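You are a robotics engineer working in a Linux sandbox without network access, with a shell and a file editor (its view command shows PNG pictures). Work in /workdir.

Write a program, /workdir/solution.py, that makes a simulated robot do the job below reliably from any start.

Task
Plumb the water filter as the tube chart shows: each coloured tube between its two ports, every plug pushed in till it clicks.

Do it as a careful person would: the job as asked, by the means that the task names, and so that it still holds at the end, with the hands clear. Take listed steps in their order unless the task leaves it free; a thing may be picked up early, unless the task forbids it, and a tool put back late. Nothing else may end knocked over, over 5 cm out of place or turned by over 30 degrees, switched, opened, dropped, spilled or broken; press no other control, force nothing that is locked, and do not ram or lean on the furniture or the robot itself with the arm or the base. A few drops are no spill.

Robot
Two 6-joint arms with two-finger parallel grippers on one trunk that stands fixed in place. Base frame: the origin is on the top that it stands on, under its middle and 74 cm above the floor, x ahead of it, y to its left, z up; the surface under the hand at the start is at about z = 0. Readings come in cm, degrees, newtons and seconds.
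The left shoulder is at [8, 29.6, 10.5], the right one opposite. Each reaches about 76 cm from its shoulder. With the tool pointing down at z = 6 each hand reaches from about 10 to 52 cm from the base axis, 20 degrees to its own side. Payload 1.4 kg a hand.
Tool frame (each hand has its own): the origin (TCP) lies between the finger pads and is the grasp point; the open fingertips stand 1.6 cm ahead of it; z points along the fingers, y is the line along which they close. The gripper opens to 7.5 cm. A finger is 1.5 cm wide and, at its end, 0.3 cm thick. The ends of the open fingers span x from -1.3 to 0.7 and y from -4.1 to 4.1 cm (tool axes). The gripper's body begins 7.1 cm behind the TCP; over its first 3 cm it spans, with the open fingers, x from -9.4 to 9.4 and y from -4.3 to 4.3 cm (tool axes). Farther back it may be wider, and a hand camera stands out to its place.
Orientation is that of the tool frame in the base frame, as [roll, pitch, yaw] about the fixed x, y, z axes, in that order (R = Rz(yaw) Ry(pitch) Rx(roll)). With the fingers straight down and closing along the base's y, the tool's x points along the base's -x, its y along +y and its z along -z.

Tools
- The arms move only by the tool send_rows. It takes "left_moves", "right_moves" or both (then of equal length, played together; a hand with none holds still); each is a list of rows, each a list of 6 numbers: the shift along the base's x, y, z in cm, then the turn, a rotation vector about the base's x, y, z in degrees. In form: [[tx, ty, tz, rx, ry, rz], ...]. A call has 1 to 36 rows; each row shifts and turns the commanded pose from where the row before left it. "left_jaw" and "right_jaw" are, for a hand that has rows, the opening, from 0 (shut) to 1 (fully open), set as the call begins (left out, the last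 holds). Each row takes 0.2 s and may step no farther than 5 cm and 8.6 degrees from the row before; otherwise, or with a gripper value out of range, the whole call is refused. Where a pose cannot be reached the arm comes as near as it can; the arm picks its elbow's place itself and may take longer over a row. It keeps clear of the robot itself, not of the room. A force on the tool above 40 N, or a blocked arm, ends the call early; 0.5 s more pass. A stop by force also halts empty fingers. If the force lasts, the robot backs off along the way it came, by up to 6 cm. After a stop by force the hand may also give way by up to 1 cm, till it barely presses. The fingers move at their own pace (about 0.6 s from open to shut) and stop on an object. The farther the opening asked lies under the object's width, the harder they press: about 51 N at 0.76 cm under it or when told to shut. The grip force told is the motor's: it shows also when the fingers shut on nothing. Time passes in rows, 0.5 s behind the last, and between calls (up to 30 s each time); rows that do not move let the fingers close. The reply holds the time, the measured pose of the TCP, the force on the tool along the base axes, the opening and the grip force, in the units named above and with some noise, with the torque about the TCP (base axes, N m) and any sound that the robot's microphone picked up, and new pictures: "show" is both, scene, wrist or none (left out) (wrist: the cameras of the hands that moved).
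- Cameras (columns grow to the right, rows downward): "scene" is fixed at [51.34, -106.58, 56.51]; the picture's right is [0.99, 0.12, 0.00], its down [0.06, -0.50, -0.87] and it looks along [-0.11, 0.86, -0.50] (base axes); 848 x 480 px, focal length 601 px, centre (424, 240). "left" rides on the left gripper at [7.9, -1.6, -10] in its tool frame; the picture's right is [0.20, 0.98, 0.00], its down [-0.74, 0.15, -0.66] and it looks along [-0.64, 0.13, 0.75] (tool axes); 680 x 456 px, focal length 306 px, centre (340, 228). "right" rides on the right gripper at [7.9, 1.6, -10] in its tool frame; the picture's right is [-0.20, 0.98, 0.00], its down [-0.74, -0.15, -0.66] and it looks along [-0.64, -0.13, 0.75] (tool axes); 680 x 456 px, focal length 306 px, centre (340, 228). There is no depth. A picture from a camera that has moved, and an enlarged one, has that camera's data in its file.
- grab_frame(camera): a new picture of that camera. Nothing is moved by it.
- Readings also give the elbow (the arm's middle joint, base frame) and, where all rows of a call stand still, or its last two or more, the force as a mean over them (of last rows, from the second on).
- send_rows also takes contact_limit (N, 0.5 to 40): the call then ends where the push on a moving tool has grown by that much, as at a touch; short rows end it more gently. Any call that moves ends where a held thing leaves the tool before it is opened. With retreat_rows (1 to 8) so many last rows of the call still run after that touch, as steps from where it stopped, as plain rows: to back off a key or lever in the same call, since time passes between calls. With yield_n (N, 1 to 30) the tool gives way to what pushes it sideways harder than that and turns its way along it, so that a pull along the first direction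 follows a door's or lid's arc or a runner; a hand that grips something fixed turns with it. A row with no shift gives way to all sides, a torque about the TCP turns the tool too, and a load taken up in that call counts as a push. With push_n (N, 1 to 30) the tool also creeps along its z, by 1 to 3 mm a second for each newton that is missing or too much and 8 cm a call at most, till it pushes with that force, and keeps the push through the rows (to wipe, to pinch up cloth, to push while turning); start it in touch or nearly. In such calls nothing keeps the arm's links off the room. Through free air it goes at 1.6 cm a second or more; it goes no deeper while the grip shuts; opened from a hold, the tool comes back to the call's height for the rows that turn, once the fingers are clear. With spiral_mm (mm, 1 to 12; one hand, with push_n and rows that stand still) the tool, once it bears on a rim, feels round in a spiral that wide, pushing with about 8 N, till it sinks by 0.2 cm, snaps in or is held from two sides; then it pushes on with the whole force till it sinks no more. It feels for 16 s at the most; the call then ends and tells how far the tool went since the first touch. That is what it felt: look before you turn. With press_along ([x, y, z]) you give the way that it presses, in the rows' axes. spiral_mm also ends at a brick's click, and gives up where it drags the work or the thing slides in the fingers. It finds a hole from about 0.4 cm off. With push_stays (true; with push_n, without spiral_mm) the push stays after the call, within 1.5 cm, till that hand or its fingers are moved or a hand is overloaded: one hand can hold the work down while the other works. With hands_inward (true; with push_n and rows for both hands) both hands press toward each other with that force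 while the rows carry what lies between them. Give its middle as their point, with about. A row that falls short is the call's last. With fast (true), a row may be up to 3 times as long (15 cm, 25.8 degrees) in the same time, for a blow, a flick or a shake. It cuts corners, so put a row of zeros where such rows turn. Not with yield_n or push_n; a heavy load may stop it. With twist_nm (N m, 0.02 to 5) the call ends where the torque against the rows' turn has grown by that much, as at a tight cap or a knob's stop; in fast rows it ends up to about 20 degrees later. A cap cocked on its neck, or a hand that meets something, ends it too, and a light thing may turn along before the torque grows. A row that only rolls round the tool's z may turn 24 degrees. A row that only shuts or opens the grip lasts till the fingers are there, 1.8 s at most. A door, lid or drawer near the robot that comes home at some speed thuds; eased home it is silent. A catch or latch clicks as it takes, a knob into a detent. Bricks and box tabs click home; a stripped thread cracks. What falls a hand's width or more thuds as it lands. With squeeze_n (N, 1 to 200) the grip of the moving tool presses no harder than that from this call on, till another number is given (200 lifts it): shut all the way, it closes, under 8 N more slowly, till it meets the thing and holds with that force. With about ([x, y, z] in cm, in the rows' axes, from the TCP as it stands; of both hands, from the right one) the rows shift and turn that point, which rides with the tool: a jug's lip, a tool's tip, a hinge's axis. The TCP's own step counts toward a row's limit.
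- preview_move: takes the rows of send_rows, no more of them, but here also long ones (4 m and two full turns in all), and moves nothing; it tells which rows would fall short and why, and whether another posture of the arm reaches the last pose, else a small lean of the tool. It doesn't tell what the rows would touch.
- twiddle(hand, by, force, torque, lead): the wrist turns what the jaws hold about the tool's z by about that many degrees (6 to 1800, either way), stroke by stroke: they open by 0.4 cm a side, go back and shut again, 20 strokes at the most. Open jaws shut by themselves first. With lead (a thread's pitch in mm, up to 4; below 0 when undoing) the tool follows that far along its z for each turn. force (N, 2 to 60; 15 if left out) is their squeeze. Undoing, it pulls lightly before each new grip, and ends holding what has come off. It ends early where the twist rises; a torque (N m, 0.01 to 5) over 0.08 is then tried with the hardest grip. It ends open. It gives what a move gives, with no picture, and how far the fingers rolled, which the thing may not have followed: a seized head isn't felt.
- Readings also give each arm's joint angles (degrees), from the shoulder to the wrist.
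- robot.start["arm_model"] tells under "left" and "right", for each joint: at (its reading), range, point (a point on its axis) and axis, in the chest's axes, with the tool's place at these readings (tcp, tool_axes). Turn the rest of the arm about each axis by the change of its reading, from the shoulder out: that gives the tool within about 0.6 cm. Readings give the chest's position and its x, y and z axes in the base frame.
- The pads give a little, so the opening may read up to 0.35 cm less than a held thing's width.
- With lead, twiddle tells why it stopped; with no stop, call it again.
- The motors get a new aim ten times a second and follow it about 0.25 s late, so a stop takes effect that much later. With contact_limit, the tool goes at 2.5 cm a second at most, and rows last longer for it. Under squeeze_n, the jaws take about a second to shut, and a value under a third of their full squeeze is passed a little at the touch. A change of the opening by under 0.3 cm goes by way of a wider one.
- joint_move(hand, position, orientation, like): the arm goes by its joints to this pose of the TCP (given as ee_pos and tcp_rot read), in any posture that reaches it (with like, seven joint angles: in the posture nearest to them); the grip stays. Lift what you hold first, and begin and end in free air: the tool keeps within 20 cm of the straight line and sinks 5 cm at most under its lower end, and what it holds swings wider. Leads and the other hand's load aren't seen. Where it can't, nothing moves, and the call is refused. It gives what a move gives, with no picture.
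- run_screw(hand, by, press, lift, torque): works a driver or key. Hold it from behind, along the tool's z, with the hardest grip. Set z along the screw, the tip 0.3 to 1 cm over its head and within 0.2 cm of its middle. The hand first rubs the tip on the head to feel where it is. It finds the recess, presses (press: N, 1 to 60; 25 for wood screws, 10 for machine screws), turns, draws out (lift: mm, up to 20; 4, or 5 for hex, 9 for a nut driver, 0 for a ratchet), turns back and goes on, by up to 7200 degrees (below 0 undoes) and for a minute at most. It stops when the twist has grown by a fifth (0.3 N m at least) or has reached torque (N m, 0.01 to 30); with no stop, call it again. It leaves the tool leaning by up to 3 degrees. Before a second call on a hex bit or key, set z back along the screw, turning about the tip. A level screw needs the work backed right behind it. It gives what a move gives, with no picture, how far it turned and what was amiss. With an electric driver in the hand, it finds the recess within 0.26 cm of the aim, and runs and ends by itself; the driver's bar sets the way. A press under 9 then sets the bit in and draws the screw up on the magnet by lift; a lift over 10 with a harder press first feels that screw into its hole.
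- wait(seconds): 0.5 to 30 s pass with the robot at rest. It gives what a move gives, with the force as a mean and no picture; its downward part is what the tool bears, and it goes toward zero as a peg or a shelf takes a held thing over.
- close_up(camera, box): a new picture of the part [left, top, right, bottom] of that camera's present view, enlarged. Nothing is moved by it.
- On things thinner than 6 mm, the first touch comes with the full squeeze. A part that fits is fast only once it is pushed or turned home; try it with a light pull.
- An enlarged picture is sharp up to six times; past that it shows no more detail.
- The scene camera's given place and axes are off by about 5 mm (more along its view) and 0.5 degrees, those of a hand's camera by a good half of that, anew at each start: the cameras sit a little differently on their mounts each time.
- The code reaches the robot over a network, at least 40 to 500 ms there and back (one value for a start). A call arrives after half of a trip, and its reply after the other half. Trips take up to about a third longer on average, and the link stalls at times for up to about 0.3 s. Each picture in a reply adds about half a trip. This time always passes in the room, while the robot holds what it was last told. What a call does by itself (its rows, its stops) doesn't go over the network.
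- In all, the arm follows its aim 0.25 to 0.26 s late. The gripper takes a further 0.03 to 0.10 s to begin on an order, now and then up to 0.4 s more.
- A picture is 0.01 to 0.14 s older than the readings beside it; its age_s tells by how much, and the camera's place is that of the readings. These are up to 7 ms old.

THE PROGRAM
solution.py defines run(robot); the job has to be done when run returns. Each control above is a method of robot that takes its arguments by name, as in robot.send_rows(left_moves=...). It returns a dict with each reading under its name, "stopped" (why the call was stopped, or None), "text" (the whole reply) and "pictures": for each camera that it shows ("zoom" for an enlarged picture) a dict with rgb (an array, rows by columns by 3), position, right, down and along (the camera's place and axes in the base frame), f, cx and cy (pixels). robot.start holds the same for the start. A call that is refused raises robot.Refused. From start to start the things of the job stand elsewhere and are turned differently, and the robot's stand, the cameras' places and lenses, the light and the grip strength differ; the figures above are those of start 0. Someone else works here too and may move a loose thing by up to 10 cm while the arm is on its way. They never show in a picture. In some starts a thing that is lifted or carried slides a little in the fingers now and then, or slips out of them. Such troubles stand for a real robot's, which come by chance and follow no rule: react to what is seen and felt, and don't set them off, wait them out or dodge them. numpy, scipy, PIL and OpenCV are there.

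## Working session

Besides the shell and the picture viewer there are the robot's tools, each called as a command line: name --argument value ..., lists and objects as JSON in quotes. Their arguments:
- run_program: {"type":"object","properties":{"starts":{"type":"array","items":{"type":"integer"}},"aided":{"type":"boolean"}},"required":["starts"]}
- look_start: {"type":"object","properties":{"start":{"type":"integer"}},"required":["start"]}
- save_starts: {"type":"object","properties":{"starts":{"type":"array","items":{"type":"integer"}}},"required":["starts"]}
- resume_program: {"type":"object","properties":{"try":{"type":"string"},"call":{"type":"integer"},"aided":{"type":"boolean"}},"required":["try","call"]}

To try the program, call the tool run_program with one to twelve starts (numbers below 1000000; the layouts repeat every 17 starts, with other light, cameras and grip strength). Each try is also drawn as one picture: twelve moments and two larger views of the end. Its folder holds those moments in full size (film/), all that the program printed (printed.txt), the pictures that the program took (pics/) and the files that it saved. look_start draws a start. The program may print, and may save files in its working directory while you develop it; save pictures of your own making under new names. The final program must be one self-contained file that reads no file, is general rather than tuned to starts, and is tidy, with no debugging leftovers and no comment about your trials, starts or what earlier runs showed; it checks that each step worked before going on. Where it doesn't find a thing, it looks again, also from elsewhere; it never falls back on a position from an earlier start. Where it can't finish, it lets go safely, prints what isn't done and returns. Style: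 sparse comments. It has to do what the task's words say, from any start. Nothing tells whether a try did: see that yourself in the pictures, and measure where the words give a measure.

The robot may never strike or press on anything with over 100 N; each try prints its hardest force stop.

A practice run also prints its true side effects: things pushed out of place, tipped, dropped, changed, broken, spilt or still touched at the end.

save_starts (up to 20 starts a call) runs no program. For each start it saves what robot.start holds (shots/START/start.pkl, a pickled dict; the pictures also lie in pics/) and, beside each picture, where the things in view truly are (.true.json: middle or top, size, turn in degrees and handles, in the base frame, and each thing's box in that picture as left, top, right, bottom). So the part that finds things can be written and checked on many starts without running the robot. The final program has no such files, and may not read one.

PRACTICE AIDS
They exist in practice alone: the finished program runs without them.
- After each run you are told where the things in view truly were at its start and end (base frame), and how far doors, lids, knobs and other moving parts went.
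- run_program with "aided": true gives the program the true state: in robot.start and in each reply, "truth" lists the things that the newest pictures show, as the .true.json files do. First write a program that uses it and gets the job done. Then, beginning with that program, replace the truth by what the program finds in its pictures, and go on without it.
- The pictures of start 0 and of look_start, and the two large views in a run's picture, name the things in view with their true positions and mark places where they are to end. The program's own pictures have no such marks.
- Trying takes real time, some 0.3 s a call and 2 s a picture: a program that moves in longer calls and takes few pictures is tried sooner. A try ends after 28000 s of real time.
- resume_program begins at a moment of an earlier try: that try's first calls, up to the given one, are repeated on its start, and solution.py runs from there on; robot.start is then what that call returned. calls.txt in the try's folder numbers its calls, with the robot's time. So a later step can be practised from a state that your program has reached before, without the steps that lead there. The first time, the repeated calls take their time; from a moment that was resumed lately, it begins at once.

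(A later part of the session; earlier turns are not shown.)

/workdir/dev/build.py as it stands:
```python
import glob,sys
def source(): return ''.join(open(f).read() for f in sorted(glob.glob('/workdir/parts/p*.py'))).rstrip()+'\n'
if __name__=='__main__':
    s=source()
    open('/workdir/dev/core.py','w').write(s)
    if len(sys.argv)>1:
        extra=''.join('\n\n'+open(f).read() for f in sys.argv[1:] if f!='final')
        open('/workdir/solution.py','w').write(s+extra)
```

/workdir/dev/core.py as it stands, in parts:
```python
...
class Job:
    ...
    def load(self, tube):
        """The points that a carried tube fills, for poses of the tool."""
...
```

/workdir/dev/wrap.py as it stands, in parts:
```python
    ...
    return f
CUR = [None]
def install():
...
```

```bash
cd /workdir/dev; sed -i "s/^CUR = \[None\]/CUR = ['-']/" wrap.py; python3 build.py wrap.py; cat ../runs/018_start2/log.txt | head -40; ls ../shots/2 ../shots/2/pics; python3 -c "
import json,glob
print(json.dumps(json.load(open(glob.glob('/workdir/shots/2/pics/*scene*.true.json')[0])))[:900])"
```

```text
  16   36   < note  = None [ 0  1  2  3  4  5  6  7  8 10 11] err 11.3 
  16   36   < note  = None [ 0  1  2  3  7  8  9 10 11] err 8.4 
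  16   36   < note  = None [ 2  3  4  5  6  8  9 10] err 16.5 
  16   36   < note  = None [ 0  1  2  8  9 10 11] err 8.9 
  16   36   < note  = None [3 4 5 6 7 8] err 6.2 
  16   36   < note  = None [4 5 6] err 0.8 
  16   36   < note  = None [3 4 5 6 7 8] err 0.4 
  16   36   < note  = None [ 2  3  4  5  6  8  9 10] err 0.3 
  16   36   < note  = None [ 0  1  2  3  4  5  6  7  8 10 11] err 1.1 
  16   36   < note  = None [ 0  1  2  3  7  8  9 10 11] err 0.9 
  16   36   < note  = None [ 0  1  2  8  9 10 11] err 0.8 
  16   36   < note  = None [4 5 6] err 0.4 
  16   36   < note  = None [3 4 5 6 7 8] err 0.2 
  16   36   < note  = None [ 2  3  4  5  6  8  9 10] err 0.4 
  16   36   < note  = None [ 0  1  2  3  4  5  6  7  8 10 11] err 1.2 
  16   36   < note  = None [ 0  1  2  3  7  8  9 10 11] err 0.8 
  16   36   < note  = None [ 0  1  2  8  9 10 11] err 0.6 
  16   36  < calibrate  = True [ -0.23  -0.99  -0.14   0.    -0.01   0.23  -0.7   -2.4    1.95   0.09  -0.    -0.14   0.01   0.12   0.12   0.05   0.1    0.39   0.36  33.8  -25.78  -2.94] [15.3s]
  16   36  < read_chart  = ([ 54.49 -19.24   0.  ] {red:[ 0 11] orange:[ 1 10]})  [3.0s]
Traceback (most recent call last):
  File "solution.py", line 1686, in run
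    try: _run(R)
         ~~~~^^^
  File "solution.py", line 1573, in run
    job.survey()
    ~~~~~~~~~~^^
  File "solution.py", line 1253, in survey
    plugs = lying_plugs(shots, self.cal.board[:3, 3], 54)
  File "solution.py", line 1622, in g
    if args != 'pre' or r is not None or after: say('<', name, short(a[1:]) if args is True else '', '=', short(r), after(a, r) if after else '', '[%.1fs]' % t if t > .5 else '')
                                                                                                                    ~~~~~^^^^^^
  File "solution.py", line 1636, in f
    DATA.append((kind, R.n, [(getattr(v, 'n', None), v.camera) for v, _ in shots], CUR[0], a[1:], r, R.truth)); return true_plugs(CUR[0])
                                                                                                                       ~~~~~~~~~~^^^^^^^^
  File "solution.py", line 1629, in true_plugs
    return ' '.join('%s y%.0f t%s' % (t['centre'], t['yaw'], t.get('tilt')) for t in T if t['name'] == colour + ' tube plug')
           ~~~~~~~~^^^^^^^^^^^^^^^^^^^^^^^^^^^^^^^^^^^^^^^^^^^^^^^^^^^^^^^^^^^^^^^^^^^^^^^^^^^^^^^^^^^^^^^^^^^^^^^^^^^^^^^^^^
  File "solution.py", line 1629, in <genexpr>
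    return ' '.join('%s y%.0f t%s' % (t['centre'], t['yaw'], t.get('tilt')) for t in T if t['name'] == colour + ' tube plug')
                                                                                                       ~~~~~~~^~~~~~~~~~~~~~
../shots/2:
pics
start.pkl

../shots/2/pics:
000_left.json
000_left.png
000_left.true.json
000_right.json
000_right.png
000_right.true.json
000_scene.json
000_scene.png
000_scene.true.json
{"time_s": 0.0, "things": [{"name": "red tube", "centre": [38.3, -61.5, 0.4], "corners": [[39.4, -54.4, 0.8], [34.3, -55.5, 0.8], [38.3, -67.3, 0.3], [40.8, -67.0, 0.3]], "top_z": 0.8, "box": [576, 326, 699, 372]}, {"name": "red tube plug", "centre": [33.8, -53.3, 0.8], "size": [1.5, 1.4, 4.6], "yaw": 16.0, "tilt": 90, "foot_top_z": [0.0, 1.5], "box": [541, 330, 579, 347]}, {"name": "red tube plug", "centre": [38.9, -52.2, 0.8], "size": [1.5, 1.4, 4.6], "yaw": -172.0, "tilt": 90, "foot_top_z": [0.0, 1.5], "box": [559, 317, 595, 333]}, {"name": "orange tube", "centre": [46.1, 9.3, 0.4], "corners": [[47.9, 14.9, 0.3], [43.4, 14.4, 0.3], [44.2, 1.5, 0.8], [49.3, 2.0, 0.8]], "top_z": 0.8, "box": [317, 221, 377, 237]}, {"name": "orange tube plug", "centre": [44.4, -0.7, 0.8], "size": [1.5, 1.4, 4.6], "yaw": 175.0, "tilt": 90, "foot_top_z": [0.0, 1.5], "box": [356, 232, 369, 237]}, {"name": "o
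```

run_program --starts '[2]' --aided true

```text
start 2: the program ran to its end; ended at 3011 s after 1159 calls; force stops 15, the hardest at 57 N; side effects: filter unit was pushed out of place; orange tube is still touched; picture: runs/019_start2/film.png
truly, at the start (base frame, cm): red tube middle [38.3, -61.5, 0.4]; red tube plug middle [33.8, -53.3, 0.8], turned 16.0 degrees; red tube plug middle [38.9, -52.2, 0.8], turned -172.0 degrees; orange tube middle [46.1, 9.3, 0.4]; orange tube plug middle [44.4, -0.7, 0.8], turned 175.0 degrees; orange tube plug middle [49.5, -0.2, 0.8], turned 16.0 degrees; yellow tube middle [18.7, -61.7, 0.4]; yellow tube plug middle [15.3, -52.2, 0.8], turned 10.0 degrees; yellow tube plug middle [20.4, -51.7, 0.8], turned -179.0 degrees; green tube middle [21.2, 10.5, 0.4]; blue tube middle [34.9, 6.3, 0.5]; blue tube plug middle [32.6, -0.7, 0.8], turned 178.0 degrees; black tube middle [53.3, -59.7, 0.4]; black tube plug middle [51.9, -49.5, 0.8], turned -2.0 degrees; black tube plug middle [57.1, -50.2, 0.8], turned 169.0 degrees; water filter unit middle [33.9, -26.4, 3.0], turned -94.0 degrees
truly, at the end (base frame, cm): red tube middle [24.1, -35.6, 9.2]; red tube plug middle [24.2, -28.6, 7.1], turned 164.0 degrees; red tube plug middle [17.5, -33.2, 6.2], turned -172.0 degrees; orange tube middle [13.9, -35.0, 6.1]; orange tube plug middle [2.1, -34.0, 0.9], turned 148.0 degrees; orange tube plug middle [12.3, -40.7, 7.0], turned 155.0 degrees; yellow tube middle [20.1, -60.9, 0.4]; yellow tube plug middle [14.1, -53.4, 0.8], turned 26.0 degrees; yellow tube plug middle [16.1, -51.9, 0.8], turned -146.0 degrees; green tube middle [25.0, -48.7, 4.3]; green tube plug middle [33.2, -43.4, 1.7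], turned -44.0 degrees; green tube plug middle [28.2, -39.0, 2.1], turned -13.0 degrees; blue tube middle [35.4, 6.8, 0.5]; blue tube plug middle [31.1, 0.6, 0.8], turned 13.0 degrees; blue tube plug middle [37.7, -0.4, 0.8], turned 171.0 degrees; black tube middle [28.3, -55.5, 1.3]
ach
orange tube: the hand was stopped
orange tube: its plug is not where it was
orange tube: the fingers missed its plug
orange tube: its second plug is not to be seen
orange tube: its second plug is not to be seen
yellow tube: it lies out of reach
yellow tube: it lies out of reach
yellow tube: it lies out of reach
yellow tube: the hand was stopped
yellow tube: it lies out of reach
yellow tube: it lies out of reach
green tube: it lies out of reach
green tube: it lies out of reach
green tube: it lies out of reach
green tube: its plug would not go in
green tube: it slipped from the fingers
green tube: its plug would not go in
black tube: it slipped from the fingers
black tube: the hand was stopped
black tube: it lies out of reach
black tube: the fingers missed its plug
black tube: the hand was stopped
black tube: the fingers missed its plug
blue tube: it lies out of reach
blue tube: it lies out of reach
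blue tube: it lies out of reach
blue tube: it lies out of reach
blue tube: it lies out of reach
blue tube: it lies out of reach
orange tube: its second plug is not to be seen
orange tube: its second plug is not to be seen
orange tube: its second plug is not to be seen
orange tube: its second plug is not to be seen
orange tube: its second plug is not to be seen
orange tube: its second plug is not to be seen
yellow tube: it lies out of reach
yellow tube: it lies out of reach
yellow tube: it lies out of reach
yellow tube: it lies out of reach
yellow tube: it lies out of reach
yellow tube: it lies out of reach
green tube: its plug is not where it was
green tube: the hand was stopped
green tube: its plug would not go in
green tube: it lies out of reach
green tube: it lies out of reach
green tube: the fingers missed its plug
black tube: its plug is not where it was
black tube: the hand was stopped
black tube: the hand was stopped
black tube: the hand was stopped
black tube: the hand was stopped
black tube: the fingers missed its plug
blue tube: it lies out of reach
blue tube: it lies out of reach
blue tube: it lies out of reach
blue tube: it lies out of reach
blue tube: the fingers missed its plug
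blue tube: it lies out of reach
Not done: the orange tube is not plugged into CARBON IN
Not done: the yellow tube is not plugged into CARBON OUT and PUMP IN
Not done: the green tube is not plugged into PUMP OUT and MEMBRANE IN
Not done: the black tube is not plugged into WASTE and DRAIN
Not done: the blue tube is not plugged into PURE and TAP
time 3011 calls 1159 cpu 534
```

View /workdir/runs/019_start2/film.png

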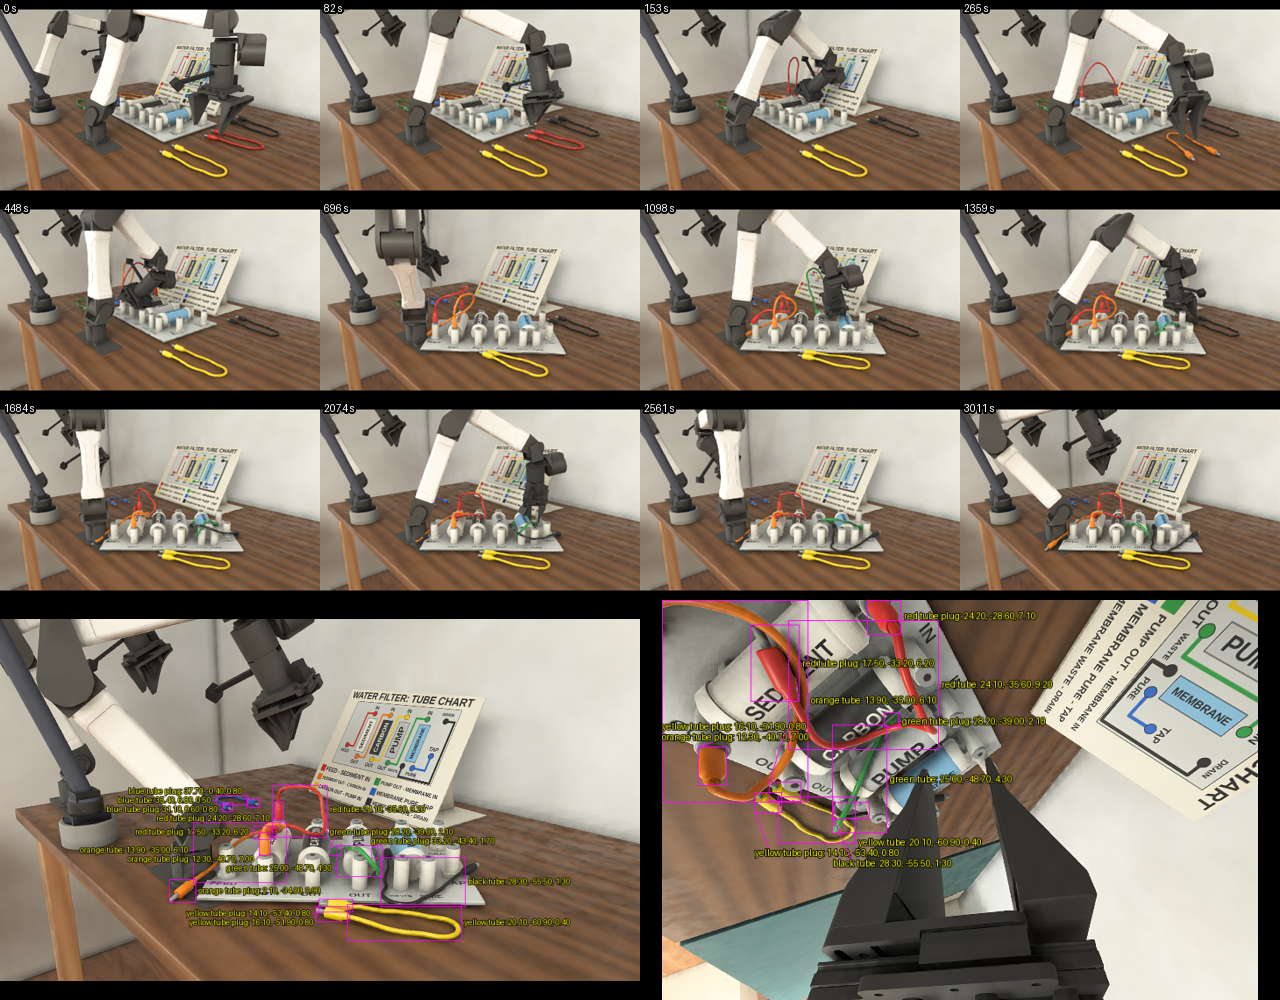

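```bash
cd /workdir/runs/019_start2; grep -v "< note" log.txt | cut -c1-260 | head -130
```

```text
  16   36  < calibrate  = True [ -0.23  -0.93  -0.12   0.    -0.04   0.16  -0.61  -2.39   1.98   0.09  -0.02  -0.11   0.01   0.14   0.13   0.05   0.09   0.39   0.36  33.8  -25.78  -2.98] [14.9s]
  16   36  < read_chart  = ([ 54.49 -19.25   0.  ] {red:[ 0 11] orange:[ 1 10]})  [4.7s]
  16   36  < lying_plugs  = (([ 39.19 -52.22   0.75] [-0.24  0.97  0.  ] 0.83) ([ 34.08 -53.23   0.75] [-0.24  0.97  0.  ] 0.71))  [1.9s]
  16   36  < lying_plugs  = (([49.06  1.35  0.75] [ 0.11 -0.99  0.  ] 0.88) ([43.84  0.82  0.75] [ 0.11 -0.99  0.  ] 0.86))  [1.9s]
  16   36  < lying_plugs  = (([ 15.48 -52.06   0.75] [-0.1   0.99  0.  ] 0.90) ([ 20.63 -51.6    0.75] [-0.12  0.99  0.  ] 0.85))  [1.4s]
  16   36  < lying_plugs  = (([22.23  1.67  0.75] [-0.1  -0.99  0.  ] 0.80) ([17.03  2.09  0.75] [-0.1 -1.   0. ] 0.79))  [1.9s]
  16   36  < lying_plugs  = (([ 52.12 -48.96   0.75] [0.08 1.   0.  ] 0.61) ([ 57.3  -49.48   0.75] [0.1 1.  0. ] 0.60))  [1.4s]
  16   36  < lying_plugs  = (([37.33  1.1   0.75] [ 0.05 -1.    0.  ] 0.84) ([32.13  0.79  0.75] [ 0.06 -1.    0.  ] 0.81))  [1.5s]
  16   36  == step red [] cpu 32
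  16   36  > find_free (red)
  17   70   < travel ([-36.13   9.41  97.94  62.67 102.47  93.26]) = None err [ 0.06 -0.47  0.39  0.39 -0.45 -0.19] 
  18   70   < lying_plugs  = (([ 39.27 -52.27   0.75] [-0.23  0.97  0.  ] 0.91) ([ 34.13 -53.4    0.75] [-0.21  0.98  0.  ] 0.87)) [33.8, -53.3, 0.8] y16 t90 [38.9, -52.2, 0.8] y-172 t90 [0.6s]
  18   70  < find_free  = (([ 39.27 -52.27   0.75] [-0.23  0.97  0.  ] 0.91) ([ 34.13 -53.4    0.75] [-0.21  0.98  0.  ] 0.87))  [0.8s]
  18   70  < first_ports  = {1:(2.53 0 10.00) -1:(2.10 11 0.00)}  [4.9s]
  18   70  > take (red ([ 34.13 -53.4    0.75] [-0.21  0.98  0.  ] 0.87) 105.00 0.00 False (([ 39.27 -52.27   0.75] [-0.23  0.97  0.  ] 0.91)))
  18   70   < finger_room  = (3.40 [0. 0. 0.])  
  19   82   < travel ([-39.34  18.12  95.29  55.03 102.14  35.67] 3.40) = None err [-0.12  0.02 -0.25  0.14 -0.01 -0.15] 
  20   82   confirm ([ 34.3  -53.63   0.75] [-0.22  0.97  0.  ] [0.83]) from ([ 34.13 -53.4    0.75] [-0.21  0.98  0.  ]) [33.8, -53.3, 0.8] y16 t90 [38.9, -52.2, 0.8] y-172 t90
  23   86   < settle  = None err [-0.06  0.07 -0.02] rot [-0.04  0.13  0.04] 
  24   88   < grip (0) = 1.30  
  24   88  > lift (red 12.00)
  25   90  > lay_down (red [ 36.82 -63.85   2.13])
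  26   96   < travel ([ -49.99   26.     69.85   70.49   72.09 -112.21]) = None err [-0.07  0.9  -2.23  1.92  0.02 -0.12] 
  28  100   < settle  = None err [-0.05  0.   -0.06] rot [ 0.02 -0.22 -0.  ] 
  29  101   < grip (2.60) = 2.63  
  30  103  == step red [] cpu 41
  30  103  > find_free (red)
  31  105   < travel ([ -46.22   13.88   95.62   55.04   86.61 -109.73]) = None err [-0.19  0.26 -0.79  0.63 -0.34 -0.23] 
  32  105   < lying_plugs  = (([ 37.05 -64.22   0.75] [-0.55 -0.83  0.  ] 0.91) ([ 31.88 -60.2    0.75] [-0.65 -0.76  0.  ] 0.90)) [36.4, -65.3, 0.8] y153 t90 [31.3, -61.2, 0.8] y-59 t90 [0.6s]
  32  105  < find_free  = (([ 37.05 -64.22   0.75] [-0.55 -0.83  0.  ] 0.91) ([ 31.88 -60.2    0.75] [-0.65 -0.76  0.  ] 0.90))  [0.8s]
  32  105  > take (red ([ 37.05 -64.22   0.75] [-0.55 -0.83  0.  ] 0.91) -45.00 0.00 False (([ 31.88 -60.2    0.75] [-0.65 -0.76  0.  ] 0.90)))
  32  105   < finger_room  = (3.40 [ 0. -0.  0.])  
  33  113   < travel ([-35.27  41.44  65.13  71.82 137.86  85.43] 3.40) = None err [-0.29 -0.08 -0.76  1.03 -0.73  0.22] 
  34  113   confirm ([ 37.1  -64.29   0.75] [-0.57 -0.82  0.  ] [0.47]) from ([ 37.05 -64.22   0.75] [-0.55 -0.83  0.  ]) [36.4, -65.3, 0.8] y153 t90 [31.3, -61.2, 0.8] y-59 t90
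  37  118   < settle  = None err [ 0.05 -0.03 -0.06] rot [-0.48 -0.1  -0.52] 
  38  119   < grip (0) = 1.28  
  38  119  > lift (red 9)
  40  129  < travel ([-1.09 23.43 91.64 66.47 47.48 86.49]) = None err [-0.2  -0.19 -0.84  0.74  0.71  0.08] [1.0s]
  40  129  > seat (red 11 0.00)
  42  129    < held_plug ([ 42.95 -15.99  13.93] ([-0.36  0.    1.47] [-0.7   0.    0.71] -1.00)) = (([-0.22 -0.08  1.31] [-0.7  -0.    0.72]) 0.54) [43.2, -16.2, 12.3] y92 t2 [39.1, -16.0, 10.4] y91 t10 [0.6s]
  42  129   < measure_grip  = None theta -44.2 [0.6s]
  44  134   < settle  = None err [-0.04  0.08  0.01] rot [0.18 0.04 0.05] 
  45  145      ! stopped in row 3 (right hand): it sank and bears again, or is held from two sides; the commanded pose is now the measured one ['the right tool went since the first touch: [-0.04, -0.42, -0.85]', 'stopped in row 3 (right hand): it sank and bear
  47  148   < depth  = 0.75 off [-0.19  0.03] F [0.18, -0.29, -0.12] w 1.28 
  48  150       ! None ['heard: snap'] F [1.1, 2.4, 19.9] at [42.74, -16.71, 7.44]
  48  150    < depth  = 1.86 off [-0.21 -0.31] F [2.03, 2.53, 19.66] w 1.28 
  49  153    < depth  = 1.16 off [-0.11 -0.05] F [0.23, 2.2, -9.6] w 1.28 
  50  155   < depth  = 1.24 off [-0.14 -0.09] F [2.13, 1.66, -1.41] w 1.28 
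  50  155   < push_home  = True depth 1.24 
  51  156   < grip (3.00) = 3.02  
  52  158  == step red [np.int64(11)] cpu 44
  52  158  > find_raised (red [ 38.33 -15.09   6.75] 8 [ 42.93 -15.09   7.25])
  53  160   < travel ([-16.23  22.43 105.11  73.56  40.25  69.18]) = None err [-0.11  1.42 -0.83 -0.05  0.34 -0.26] 
  55  166   < travel ([-10.61   5.75 124.71  26.64  35.9   18.22]) = None err [-0.44 -0.15 -0.98  2.08 -0.2  -0.98] 
  56  166   < raised_plugs  = (([ 38.86 -15.23   8.68] [ 0.12 -0.06 -0.99] 0.78)) [43.1, -16.0, 7.0] y92 t2 [39.1, -16.1, 8.3] y92 t10 [1.0s]
  56  166  < find_raised  = (([ 38.86 -15.23   8.68] [ 0.12 -0.06 -0.99] 0.78))  [1.9s]
  56  166  > take (red ([ 38.86 -15.23   8.68] [ 0.12 -0.06 -0.99] 0.78) -35.00 190.00 True)
  56  166   < finger_room  = (3.40 [-0. -0. -0.])  
  58  179   < travel ([ 57.89  15.27 108.89  60.12 133.95 -83.74] 3.40) = None err [ 0.18  0.39 -0.22  0.67 -0.09  1.23] [1.0s]
  59  179   confirm ([ 39.15 -15.32   8.01] [ 0.12 -0.06 -0.99] [0.47]) from ([ 38.86 -15.23   8.68] [ 0.12 -0.06 -0.99]) [43.1, -16.0, 7.0] y92 t2 [39.1, -16.1, 8.3] y92 t10
  61  182   < settle  = None err [ 0.04  0.   -0.03] rot [-0.29 -0.15  0.13] 
  62  184   < grip (0) = 1.36  
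  63  187  > seat (red 0 240.00)
  65  187    < held_plug ([29.74 -7.77 11.36] ([-0.24 -0.    1.35] [-0.57 -0.    0.82] 1)) = (([-0.17 -0.03  1.44] [-0.59  0.    0.81]) 0.60) [43.0, -15.9, 7.0] y91 t1 [30.5, -8.8, 9.5] y100 t5 
  65  187   < measure_grip  = None theta -36.3 [0.5s]
  67  191   < settle  = None err [ 0.   -0.01 -0.07] rot [ 0.18  0.07 -0.  ] 
  68  202      ! stopped in row 3 (right hand): it sank and bears again, or is held from two sides; the commanded pose is now the measured one ['the right tool went since the first touch: [-0.18, 0.12, -0.95]', 'heard: snap', 'stopped in row 3 (right hand): it
  70  206   < depth  = 1.36 off [ 0.2  -0.26] F [0.62, 0.81, 1.33] w 1.35 
  71  208    < depth  = 1.85 off [-0.12 -0.14] F [0.46, 0.08, 23.91] w 1.35 
  72  211    < depth  = 1.26 off [ 0.24 -0.24] F [0.78, -1.17, -7.0] w 1.35 
  73  212   < depth  = 1.37 off [ 0.16 -0.19] F [0.97, 0.17, 1.53] w 1.35 
  73  212   < push_home  = True depth 1.37 
  74  214   < grip (3.00) = 3.05  
  75  216  == step orange [] cpu 49
  75  216  > find_free (orange)
  76  219   < travel ([ 61.39  30.97  89.58  41.8  131.25 -86.5 ]) = None err [ 0.22 -0.31  0.42 -0.33  0.18  0.18] 
  77  219   < lying_plugs  = (([44.01  0.22  0.75] [ 0.1  -0.99  0.  ] 1.00) ([49.15  0.72  0.75] [ 0.1  -0.99  0.  ] 0.99)) [44.4, -0.7, 0.8] y175 t90 [49.5, -0.2, 0.8] y16 t90 
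  77  219  < find_free  = (([44.01  0.22  0.75] [ 0.1  -0.99  0.  ] 1.00) ([49.15  0.72  0.75] [ 0.1  -0.99  0.  ] 0.99))  [0.8s]
  77  219  < first_ports  = {1:(2.19 1 10.00) -1:(2.01 10 340.00)}  [4.6s]
  77  219  > take (orange ([44.01  0.22  0.75] [ 0.1  -0.99  0.  ] 1.00) -105.00 0.00 False (([49.15  0.72  0.75] [ 0.1  -0.99  0.  ] 0.99)))
  77  219   < finger_room  = (3.40 [0. 0. 0.])  
  79  237   < travel ([ 28.64  38.79  69.18  66.04  77.67 111.52] 3.40) = None err [ 0.25 -0.39  0.83 -1.08  0.49 -0.31] [0.5s]
  80  237   confirm ([44.05  0.38  0.75] [ 0.08 -1.    0.  ] [0.94]) from ([44.01  0.22  0.75] [ 0.1  -0.99  0.  ]) [44.4, -0.7, 0.8] y175 t90 [49.5, -0.2, 0.8] y16 t90
  82  240   < settle  = None err [-0.09 -0.   -0.06] rot [-0.06  0.08 -0.15] 
  83  242   < grip (0) = 1.33  
  83  242  > lift (orange 12.00)
  84  244  > lay_down (orange [ 27.31 -63.83   2.07])
  85  252   < travel ([-71.52  29.13  69.38  76.48  68.71  44.74]) = None err [ 0.47 -0.67  1.14 -0.74  0.56  0.53] [0.6s]
  87  255   < settle  = None err [-0.09  0.03 -0.01] rot [ 0.29 -0.34 -0.08] 
  88  257   < grip (2.60) = 2.60  
  89  258  == step orange [] cpu 58
  89  258  > find_free (orange)
  90  260   < travel ([-75.09  25.51  80.33  67.35  69.68  53.87]) = None err [ 0.25  0.2  -0.62  0.39  0.15 -0.34] 
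  91  260   < lying_plugs  = (([ 27.87 -63.67   0.75] [-0.48 -0.88  0.  ] 0.98) ([ 34.96 -66.55   0.75] [-0.29 -0.96  0.  ] 0.98)) [27.3, -64.5, 0.8] y-20 t90 [34.4, -67.5, 0.8] y155 t90 [0.5s]
  91  260  < find_free  = (([ 27.87 -63.67   0.75] [-0.48 -0.88  0.  ] 0.98) ([ 34.96 -66.55   0.75] [-0.29 -0.96  0.  ] 0.98))  [0.7s]
  91  260  > take (orange ([ 27.87 -63.67   0.75] [-0.48 -0.88  0.  ] 0.98) -45.00 0.00 False (([ 34.96 -66.55   0.75] [-0.29 -0.96  0.  ] 0.98)))
  91  260   < finger_room  = (3.40 [ 0. -0.  0.])  
  92  265   < travel ([-42.94  18.96 100.3   46.85 136.47  67.97] 3.40) = None err [-0.19 -0.23  0.45 -0.43  0.01 -0.21] 
  93  265   confirm ([ 27.88 -63.83   0.75] [-0.49 -0.87  0.  ] [0.46]) from ([ 27.87 -63.67   0.75] [-0.48 -0.88  0.  ]) [27.3, -64.5, 0.8] y-20 t90 [34.4, -67.5, 0.8] y155 t90
  95  268   < settle  = None err [ 0.01  0.04 -0.02] rot [ 0.04  0.12 -0.33] 
  96  270   < grip (0) = 1.29  
  96  270  > lift (orange 9)
  98  278  < travel ([  0.59  -4.06 124.87  69.44  47.66  74.77]) = None err [-0.48 -0.23 -1.14  0.69  0.73  0.32] 
  98  278  > seat (orange 1 10.00)
 100  278    < held_plug ([ 26.4  -15.25  13.95] ([-0.3  -0.    1.55] [-0.71  0.    0.71] 1.00)) = (([-0.52  0.01  1.75] [-0.73 -0.    0.68]) 0.75) [26.6, -15.2, 12.4] y-81 t2 [30.7, -14.2, 10.2] y-80 t10 
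 100  278   < measure_grip  = None theta -47.3 
 104  284   < settle  = None err [-0.01  0.03 -0.05] rot [0.26 0.11 0.04] 
 105  298      ! stopped in row 3 (right hand): it sank and bears again, or is held from two sides; the commanded pose is now the measured one ['the right tool went since the first touch: [-0.45, 1.28, -1.01]', 'stopped in row 3 (right hand): it sank and bears
 106  300   < depth  = -0.08 off [0.71 2.4 ] F [0.7, -0.22, -1.11] w 1.29 
 106  300   < depth  = -0.08 off [0.71 2.4 ] F [0.7, -0.22, -1.11] w 1.29 
 109  301    < held_plug ([ 26.48 -13.06  11.17] ([-0.52  0.01  1.75] [-0.73 -0.    0.68] 1.00)) = (([-0.56 -0.03  1.86] [-0.75 -0.    0.67]) 0.86) [26.7, -12.8, 9.8] y-83 t8 [30.3, -13.1, 7.9] y-85 t9 
 109  301   < measure_grip  = None theta -48.2 
 111  305   < settle  = None err [-0.03 -0.    0.05] rot [0.   0.14 0.01] 
 112  323      ! None ['the right tool went since the first touch: [-0.07, 0.58, -0.13]'] F [0.5, -4.5, 11.6] at [25.95, -14.8, 8.74]
 113  325   < depth  = 0.71 off [0.05 1.29] F [2.2, -3.72, 1.53] w 1.29 
 114  328    < depth  = 1.68 off [-0.08  1.08] F [-1.05, 3.05, 26.94] w 1.29 
 115  330    > take_anew (1 10.00)
 116  332     < grip (2.20) = 2.20  
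 119  336     < settle  = None err [ 0.05 -0.01  0.01] rot [-0.26 -0.03 -0.02] 
 120  337     < grip (0) = 0.49  
 120  337    x take_anew it slipped from the fingers
 120  337   x push_home it slipped from the fingers
 120  337  x seat it slipped from the fingers
 120  337  > let_go (orange)
 120  337   > lay_down (orange [ 14.32 -10.48   1.91])
 121  347    < travel ([ 85.38 -29.11 126.13  62.33 128.79  56.9 ]) = None err [-0.43 -0.19 -0.01  0.38 -0.51 -0.59] 
 121  347   x lay_down it slipped from the fingers
 122  348   < grip (3.00) = 3.02  
 123  349  == step orange [] cpu 63
 123  349  > find_free (orange)
```

```bash
cd /workdir/runs/019_start2; grep -v "< note" log.txt | cut -c1-330 | sed -n 130,260p; ls -l --time-style=full-iso state_*.pkl | awk '{print $7,$9}' | sort | head -70 | tr '\n' ' '
```

```text
 123  349  > find_free (orange)
 124  352   < travel ([ 73.01  -7.92 113.69  72.33 101.83  26.86]) = None err [-0.12 -0.34 -0.07 -0.33 -0.13 -0.12] 
 125  352   < lying_plugs  = (([ 9.   -7.65  0.75] [ 0.97 -0.23  0.  ] 1.02) ([  8.3  -11.2    0.75] [ 0.99 -0.11  0.  ] 0.86)) [9.4, -8.2, 0.8] y-12 t93 [8.7, -11.7, 0.8] y22 t92 [0.6s]
 125  352  < find_free  = (([ 9.   -7.65  0.75] [ 0.97 -0.23  0.  ] 1.02) ([  8.3  -11.2    0.75] [ 0.99 -0.11  0.  ] 0.86))  [1.1s]
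 125  352  > take (orange ([  8.3  -11.2    0.75] [ 0.99 -0.11  0.  ] 0.86) -75.00 0.00 False (([ 9.   -7.65  0.75] [ 0.97 -0.23  0.  ] 1.02)))
 125  352   < finger_room  = (3.35 [-0.   -0.02 -0.  ])  
 126  360   < travel ([ 82.99 -17.86 130.52  66.92 106.26  87.52] 3.35) = None err [-0.45  0.41 -0.4   0.2  -0.54 -0.81] 
 127  360   confirm ([  8.39 -11.16   0.75] [ 0.99 -0.11  0.  ] [0.91]) from ([  8.3  -11.2    0.75] [ 0.99 -0.11  0.  ]) [9.4, -8.2, 0.8] y-12 t93 [8.7, -11.7, 0.8] y22 t92
 129  363   < settle  = None err [ 0.02  0.02 -0.  ] rot [-0.12 -0.11 -0.18] 
 130  364   < grip (0) = 1.34  
 130  364  > lift (orange 12.00)
 131  367  > lay_down (orange [15.1  -4.76  1.95])
 132  374   < travel ([ 69.21  -4.8  104.27  67.03  83.44 -31.67]) = None err [-0.05 -0.01 -0.53  0.94 -0.26  0.07] [0.6s]
 134  378   < settle  = None err [ 0.05 -0.01 -0.02] rot [ 0.42 -0.03  0.2 ] 
 135  379   < grip (2.60) = 2.62  
 136  381  == step orange [] cpu 68
 136  381  > find_free (orange)
 137  383   < travel ([ 69.    -2.09 107.77  68.46  81.72 -30.6 ]) = None err [ 0.33  0.22 -0.98  0.44  0.61  0.36] 
 138  383   < lying_plugs  = (([15.11 -4.72  0.75] [-0.21  0.98  0.  ] 0.99) ([ 6.95 -8.02  0.75] [-0.51  0.86  0.  ] 0.95)) [7.1, -8.2, 0.8] y121 t93 [15.4, -4.9, 0.8] y98 t93 [0.7s]
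 138  383  < find_free  = (([15.11 -4.72  0.75] [-0.21  0.98  0.  ] 0.99) ([ 6.95 -8.02  0.75] [-0.51  0.86  0.  ] 0.95))  [0.9s]
 138  383  > take (orange ([15.11 -4.72  0.75] [-0.21  0.98  0.  ] 0.99) -45.00 0.00 False (([ 6.95 -8.02  0.75] [-0.51  0.86  0.  ] 0.95)))
 138  383   < finger_room  = (3.40 [-0. -0.  0.])  
 139  387   < travel ([ 53.71 -25.04 144.03  26.87  59.38 -39.72] 3.40) = None err [ 0.21  0.46 -0.53  0.47  0.13  0.34] 
 140  387   confirm ([15.13 -4.49  0.75] [-0.19  0.98  0.  ] [0.73]) from ([15.11 -4.72  0.75] [-0.21  0.98  0.  ]) [7.1, -8.2, 0.8] y121 t93 [15.4, -4.9, 0.8] y98 t93
 142  390   < settle  = None err [-0.01 -0.07  0.04] rot [ 0.01  0.15 -0.12] 
 143  392   < grip (0) = 1.31  
 143  392  > lift (orange 9)
 145  402  < travel ([  0.55  -4.11 124.82  69.48  47.76  74.74]) = None err [ 0.32 -0.1  -0.96  0.74  0.07  0.  ] [0.7s]
 145  402  > seat (orange 1 10.00)
 147  402    < held_plug ([ 26.17 -14.89  14.07] ([-0.28  0.    1.59] [-0.7   0.    0.71] 1.00)) = (([-0.49 -0.02  1.79] [-0.74  0.    0.67]) 0.74) [30.3, -14.4, 10.5] y98 t10 [26.4, -14.9, 12.6] y97 t2 
 147  402   < measure_grip  = None theta -47.7 
 149  406   < settle  = None err [-0.05 -0.04 -0.07] rot [-0.39 -0.    0.06] 
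 150  425      ! None ['the right tool went since the first touch: [0.08, -0.27, -0.01]'] F [2.7, 8.2, 9.9] at [25.99, -15.94, 8.15]
 152  428   < depth  = 1.24 off [0.07 0.1 ] F [-0.58, 0.21, 1.45] w 1.3 
 153  430    < depth  = 1.84 off [-0.02 -0.23] F [-1.6, 11.69, 22.27] w 1.3 
 154  433    > take_anew (1 10.00)
 155  434     < grip (2.20) = 2.22  
 157  437     < settle  = None err [0.01 0.06 0.03] rot [ 0.04 -0.11  0.07] 
 158  438     < grip (0) = 1.31  
 159  441       ! None ['heard: snap'] F [0.0, -0.8, 26.1] at [25.76, -15.43, 7.35]
 159  441    < depth  = 2.26 off [-0.15 -0.35] F [-0.01, -0.68, 26.47] w 1.31 
 160  445    < depth  = 1.65 off [ 0.01 -0.09] F [-0.46, 1.91, -7.82] w 1.3 
 161  446   < depth  = 1.71 off [-0.02 -0.12] F [0.65, 1.31, 0.33] w 1.3 
 161  446   < push_home  = True depth 1.71 
 162  448   < grip (3.00) = 2.97  
 163  449  == step orange [np.int64(1)] cpu 71
 163  449  > find_raised (orange [ 30.52 -13.43   6.75] 8 [ 25.99 -14.23   7.25])
 164  452   < travel ([-17.81   7.13 125.21  70.75  40.75  66.97]) = None err [ 0.04  0.6  -0.84  0.58  0.85 -0.64] 
 166  457   < travel ([-10.21 -12.33 141.61  27.41  35.97  18.99]) = None err [-0.33  0.38 -0.77  0.95 -0.2   0.02] 
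 167  457   < raised_plugs  = (([29.96 -8.27  0.98] [-0.16 -0.39 -0.91] 0.74) ([ 30.56 -11.33   5.26] [-0.17 -0.06 -0.98] 0.62)) [30.6, -12.2, 4.9] y102 t9 [26.1, -14.8, 6.9] y99 t2 [1.1s]
 167  457  < find_raised  = (([29.96 -8.27  0.98] [-0.16 -0.39 -0.91] 0.74) ([ 30.56 -11.33   5.26] [-0.17 -0.06 -0.98] 0.62))  [2.0s]
 167  457  > let_go (orange)
 168  460   < grip (3.00) = 2.97  
 169  462  == step orange [np.int64(1)] cpu 73
 169  462  > find_raised (orange [29.96 -8.27  0.98] 8 [ 25.99 -14.23   7.25])
 170  467   < travel ([  0.26  10.17 112.22  74.1   51.87 110.74]) = None err [ 0.11 -0.81  1.04 -1.28 -0.32  0.15] 
 173  480   < travel ([ 66.49  18.37  95.6   72.63 131.89  58.1 ]) = None err [-0.11 -0.17  0.38 -0.23 -0.24  0.99] [3.7s]
 174  480   < raised_plugs  = (([ 30.3  -11.46   5.33] [-0.69  0.38 -0.61] 0.55) ([23.94 -7.65  8.06] [-0.05 -0.58 -0.81] 0.43)) [30.6, -12.2, 4.9] y102 t9 [26.1, -14.8, 6.9] y99 t2 [1.8s]
 175  486   < travel ([ 69.34 -20.72 141.42  25.6  122.99 -24.3 ]) = None err [ 0.05 -0.32  0.45 -0.59  0.39 -0.92] 
 176  486   < raised_plugs  = (([ 30.6  -11.69   4.69] [ 0.03 -0.03 -1.  ] 0.63)) [30.6, -12.2, 4.9] y102 t9 [26.1, -14.8, 6.9] y99 t2 [1.8s]
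 176  486  < find_raised  = (([ 30.6  -11.69   4.69] [ 0.03 -0.03 -1.  ] 0.63))  [8.0s]
 176  486  > take (orange ([ 30.6  -11.69   4.69] [ 0.03 -0.03 -1.  ] 0.63) -30.00 50.00 True)
 176  486   < finger_room  = (3.40 [0. 0. 0.])  
 178  500   < travel ([  2.27  -1.41 128.44  51.29  63.41  89.24] 3.40) = None err [-0.11 -0.53  0.09 -0.27  0.53  0.07] [1.4s]
 179  500   confirm ([ 30.22 -11.1    4.39] [ 0.03 -0.03 -1.  ] [0.41]) from ([ 30.6  -11.69   4.69] [ 0.03 -0.03 -1.  ]) [30.6, -12.2, 4.9] y102 t9 [26.1, -14.8, 6.9] y99 t1
 180  502      ! stopped in row 5 (right hand): the force on the tool passed its limit at 48 N (the readings are from after the stop); the commanded pose is now the measured one ['stops so far: 1, the hardest at 48 N', 'stopped in row 5 (right hand): the force on the tool passed its limit at 48 N (the readings are from after the
 180  502  x take the hand was stopped
 180  502  > let_go (orange)
 181  504       ! None ['stops so far: 1, the hardest at 48 N'] F [-1.2, -1.6, 2.4] at [30.5, -17.03, 6.82]
 181  504   < grip (3.00) = 3.03  
 182  505      ! None ['stops so far: 1, the hardest at 48 N'] F [-0.4, 0.7, -1.5] at [30.44, -17.55, 12.26]
 182  505  == step orange [np.int64(1)] cpu 83
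 182  505  > find_raised (orange [ 30.6  -11.69   4.69] 8 [ 25.99 -14.23   7.25])
 183  508       ! None ['stops so far: 1, the hardest at 48 N'] F [-0.3, 0.1, -0.3] at [31.67, -18.28, 11.49]
 183  508   < travel ([ -3.78   8.58 113.38  77.76  53.16 105.77]) = None err [ 0.06 -0.96  0.26 -0.27 -0.02  0.07] 
 185  515       ! None ['stops so far: 1, the hardest at 48 N'] F [-0.7, -0.5, 0.4] at [32.11, -17.14, 8.77]
 185  515   < travel ([  4.57   0.58 120.91  45.12  44.08 -19.01]) = None err [-0.1   0.59 -0.86  0.73  0.9   0.7 ] 
 186  515   < raised_plugs  = (([27.16 -8.28  9.06] [-0.05  0.21  0.98] 0.53) ([27.97 -6.62 13.18] [0.04 0.51 0.86] 0.50)) [30.4, -12.2, 4.8] y102 t10 [26.1, -14.8, 6.9] y99 t1 [1.3s]
 187  524       ! None ['stops so far: 1, the hardest at 48 N'] F [-0.3, -0.3, 0.3] at [26.39, -8.92, 13.23]
 187  524   < travel ([ 62.83  10.39  97.31  75.93 132.25  53.38]) = None err [-0.17 -0.82 -0.24 -0.51 -0.69 -1.23] [1.0s]
 188  524   < raised_plugs  = (([ 30.17 -11.45   5.2 ] [-0.17  0.07 -0.98] 0.56)) [30.4, -12.2, 4.8] y102 t10 [26.1, -14.8, 6.9] y99 t1 [1.2s]
 189  533       ! None ['stops so far: 1, the hardest at 48 N'] F [-1.0, -0.1, 0.6] at [25.93, -7.87, 8.1]
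 189  533   < travel ([ 77.9   20.02 114.06  74.88 135.2  -98.69]) = None err [ 0.03 -0.63  0.62 -1.47  0.04 -1.15] [0.5s]
 190  533   < raised_plugs  = (([ 30.18 -11.46   5.2 ] [-0.14  0.07 -0.99] 0.65)) [30.4, -12.2, 4.8] y102 t10 [26.1, -14.8, 6.9] y99 t1 [1.6s]
 190  533  < find_raised  = (([ 30.18 -11.46   5.2 ] [-0.14  0.07 -0.99] 0.65))  [6.7s]
 190  533  > take (orange ([ 30.18 -11.46   5.2 ] [-0.14  0.07 -0.99] 0.65) -15.00 230.00 True)
 190  533   < finger_room  = (3.40 [ 0.  0. -0.])  
 191  547       ! None ['stops so far: 1, the hardest at 48 N'] F [-2.1, -0.5, -0.9] at [27.68, -5.92, 30.43]
 192  551       ! None ['stops so far: 1, the hardest at 48 N'] F [0.8, 1.1, 3.5] at [31.73, -16.84, 7.42]
 192  551   < travel ([  7.71  12.51 110.27  67.38  72.08  80.34] 3.40) = None err [ 0.09 -1.53  0.11 -0.82 -1.26 -1.  ] [3.1s]
 193  551   confirm ([ 24.72 -20.51   5.16] [-0.14  0.07 -0.99] [0.15]) from ([ 30.18 -11.46   5.2 ] [-0.14  0.07 -0.99]) [22.9, -4.6, 1.4] y31 t58 [26.0, -14.8, 6.9] y98 t3
 193  551  x take its plug is not where it was
 193  551  > let_go (orange)
 194  553       ! None ['stops so far: 1, the hardest at 48 N'] F [-0.1, 2.1, 3.7] at [31.66, -16.81, 7.37]
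 194  553   < grip (3.00) = 2.99  
 195  554      ! None ['stops so far: 1, the hardest at 48 N'] F [0.0, 1.4, 0.4] at [31.5, -17.64, 12.2]
 195  554  == step orange [np.int64(1)] cpu 94
 195  554  > find_raised (orange [ 30.18 -11.46   5.2 ] 8 [ 25.99 -14.23   7.25])
 196  558       ! None ['stops so far: 1, the hardest at 48 N'] F [2.7, -0.2, 1.2] at [31.08, -17.09, 9.75]
 196  558   < travel ([ -0.89   5.71 121.58  70.22  52.22 109.32]) = None err [-0.58  0.55 -2.24 -0.02 -0.31 -1.09] 
 198  565       ! None ['stops so far: 1, the hardest at 48 N'] F [0.6, -0.7, 1.7] at [30.74, -17.67, 8.17]
 198  565   < travel ([ -1.11   6.11 122.3   45.64  35.95  -9.58]) = None err [-1.03 -3.94  4.57 -3.84 -0.02  4.69] 
 199  565   < raised_plugs  = (([ 22.93 -13.6    7.84] [ 0.66 -0.34 -0.68] 0.38)) [21.9, -8.9, 4.2] y98 t70 [26.1, -15.0, 6.9] y94 t3 [0.8s]
 200  575       ! None ['stops so far: 1, the hardest at 48 N'] F [-0.8, -1.5, -0.7] at [25.41, -8.87, 12.77]
 201  577       ! None ['stops so far: 1, the hardest at 48 N'] F [-0.6, -0.5, 0.2] at [25.84, -8.98, 12.73]
 201  577   < travel ([ 63.68  10.54  95.95  77.85 132.18  54.47]) = None err [-0.1   0.99  0.42  0.06 -0.37  0.11] [1.5s]
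 202  577   < raised_plugs  = (([ 27.9  -10.97   3.67] [-0.59  0.77 -0.25] 0.46) ([ 27.4  -14.32  10.54] [0.67 0.01 0.74] 0.41)) [24.9, -9.4, 2.4] y64 t55 [26.1, -14.9, 6.9] y93 t1 [1.4s]
 203  586       ! None ['stops so far: 1, the hardest at 48 N'] F [0.0, -1.0, -1.7] at [25.46, -7.8, 8.75]
 204  587       ! None ['stops so far: 1, the hardest at 48 N'] F [0.0, 0.9, 0.1] at [25.46, -7.8, 8.75]
 204  587   < travel ([ 78.77  19.89 112.97  76.79 134.77 -97.67]) = None err [ 0.06 -0.27  0.15 -0.21 -0.1  -0.33] 
 205  587   < raised_plugs  = (([ 32.53 -19.2    2.37] [-0.61  0.57 -0.55] 0.43) ([24.99 -9.22  2.92] [ 0.84 -0.47 -0.27] 0.42)) [24.9, -9.4, 2.4] y64 t55 [26.1, -14.9, 6.9] y93 t1 [1.5s]
 205  587  < find_raised  = ()  [6.7s]
 205  587  > find_raised (orange [ 25.99 -14.23   7.25] 24 [ 25.99 -14.23   7.25])
 206  594       ! None ['stops so far: 1, the hardest at 48 N'] F [-0.3, 0.5, 0.8] at [20.53, -15.35, 18.73]
 206  594   < travel ([ 77.11 -19.57 114.17  76.67 121.48 -36.19]) = None err [ 0.07 -0.36  0.56 -0.23 -0.03 -0.47] 
 208  599       ! None ['stops so far: 1, the hardest at 48 N'] F [0.9, 0.7, -0.2] at [18.26, -13.68, 17.25]
 208  599   < travel ([ 77.64 -14.74 110.95  80.97 131.52  49.85]) = None err [ 0.03 -0.11 -0.18  0.15  0.02  0.54] 
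 209  599   < raised_plugs  = (([25.12 -8.84  2.36] [-0.74  0.52 -0.43] 0.90)) [24.9, -9.4, 2.4] y64 t55 [26.1, -14.9, 6.9] y93 t1 [1.0s]
 209  599  < find_raised  = (([25.12 -8.84  2.36] [-0.74  0.52 -0.43] 0.90))  [1.6s]
 209  599  > take (orange ([25.12 -8.84  2.36] [-0.74  0.52 -0.43] 0.90) -40.00 0.00 True)
 209  599   < finger_room  = (3.40 [-0. -0.  0.])  
 210  608       ! None ['stops so far: 1, the hardest at 48 N'] F [-2.6, -1.4, -0.7] at [23.72, -9.17, 9.04]
 210  608   < travel ([  44.19    5.37  105.91   73.84   67.1  -103.82] 3.40) = None err [ 0.03 -0.31  0.64  1.66 -0.2   1.57] 
 211  608   confirm ([24.57 -7.94  2.47] [-0.74  0.52 -0.43] [0.48]) from ([25.12 -8.84  2.36] [-0.74  0.52 -0.43]) [25.0, -8.5, 2.4] y43 t60 [26.2, -14.8, 6.9] y94 t4
 212  610      ! None ['stops so far: 1, the hardest at 48 N'] F [-2.8, -0.9, 7.9] at [26.54, -8.91, 5.22]
 213  612       ! None ['stops so far: 1, the hardest at 48 N'] F [-5.5, -0.4, 13.6] at [26.35, -8.71, 4.46]
 214  613       ! None ['stops so far: 1, the hardest at 48 N'] F [-5.1, 1.6, 17.8] at [26.14, -8.67, 4.0]
 215  614       ! None ['stops so far: 1, the hardest at 48 N'] F [-7.6, 2.2, 19.8] at [26.16, -8.71, 3.97]
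 215  614   < settle  = None err [-0.1   0.94  0.45] rot [2.39 0.21 0.82] 
 216  616       ! None ['stops so far: 1, the hardest at 48 N'] F [-8.0, 5.6, 15.8] at [26.77, -7.79, 3.72]
 216  616   < grip (0) = 0.47  
20:04:35.040209289 state_16.pkl 20:05:30.666158634 state_30.pkl 20:06:48.632260314 state_52.pkl 20:07:57.253648612 state_75.pkl 20:08:45.982443529 state_89.pkl 20:11:33.100223698 state_123.pkl 20:12:14.266013691 state_136.pkl 20:14:30.429034346 state_163.pkl 20:14:42.032230209 state_169.pkl 20:15:33.357212992 state_182.pkl 20:16:32.976982905 state_195.pkl 20:18:27.183880688 state_218.pkl 20:20:08.497945013 state_236.pkl 20:21:06.484243459 state_255.pkl 20:21:47.514124003 state_259.pkl 20:22:09.376619889 state_263.pkl 20:23:05.632247565 state_271.pkl 20:24:02.436249523 state_285.pkl 20:24:29.172250444 state_291.pkl 20:25:03.608997902 state_297.pkl 20:25:37.286059339 state_301.pkl 20:25:45.804253086 state_305.pkl 20:25:58.873928392 state_311.pkl 20:26:52.313245292 state_327.pkl 20:31:48.861805402 state_375.pkl 20:38:20.620895831 state_435.pkl 20:45:33.520294019 state_489.pkl 20:46:58.613859701 state_505.pkl 20:49:34.224495670 state_529.pkl 20:50:05.636303398 state_536.pkl 20:51:01.484305322 state_544.pkl 20:52:21.168308069 state_561.pkl 20:54:36.776312742 state_575.pkl 20:56:24.021729064 state_588.pkl 20:57:17.716318289 state_592.pkl 20:57:41.018363744 state_596.pkl 20:58:20.100320439 state_602.pkl 20:59:05.552322006 state_608.pkl 20:59:47.598352756 state_614.pkl 21:01:01.229265380 state_624.pkl 21:03:19.216330748 state_642.pkl 21:05:26.349111340 state_660.pkl 21:07:25.572339238 state_678.pkl 21:09:18.888343144 state_696.pkl 21:11:10.036346974 state_714.pkl 21:13:04.168350908 state_732.pkl 21:14:08.240353116 state_741.pkl 21:14:29.664353854 state_745.pkl 21:15:08.148355181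 state_751.pkl 21:15:51.172356664 state_757.pkl 21:16:28.810341847 state_763.pkl 21:17:06.692359266 state_769.pkl 21:17:38.892360376 state_775.pkl 21:18:22.504818829 state_785.pkl 21:26:50.672379393 state_838.pkl 21:34:06.769986745 state_909.pkl 21:35:29.768757012 state_923.pkl 21:42:50.420412470 state_1000.pkl 21:43:21.293225244 state_1006.pkl 21:43:44.496414334 state_1013.pkl 21:44:46.321053803 state_1025.pkl 21:45:35.368418155 state_1036.pkl 21:46:22.380419775 state_1047.pkl 21:47:19.605760439 state_1060.pkl 21:49:10.280425562 state_1074.pkl 21:53:33.948434649 state_1092.pkl 21:54:56.600535365 state_1100.pkl 21:57:54.532784821 state_1116.pkl 22:01:05.968450227 state_1137.pkl 
```

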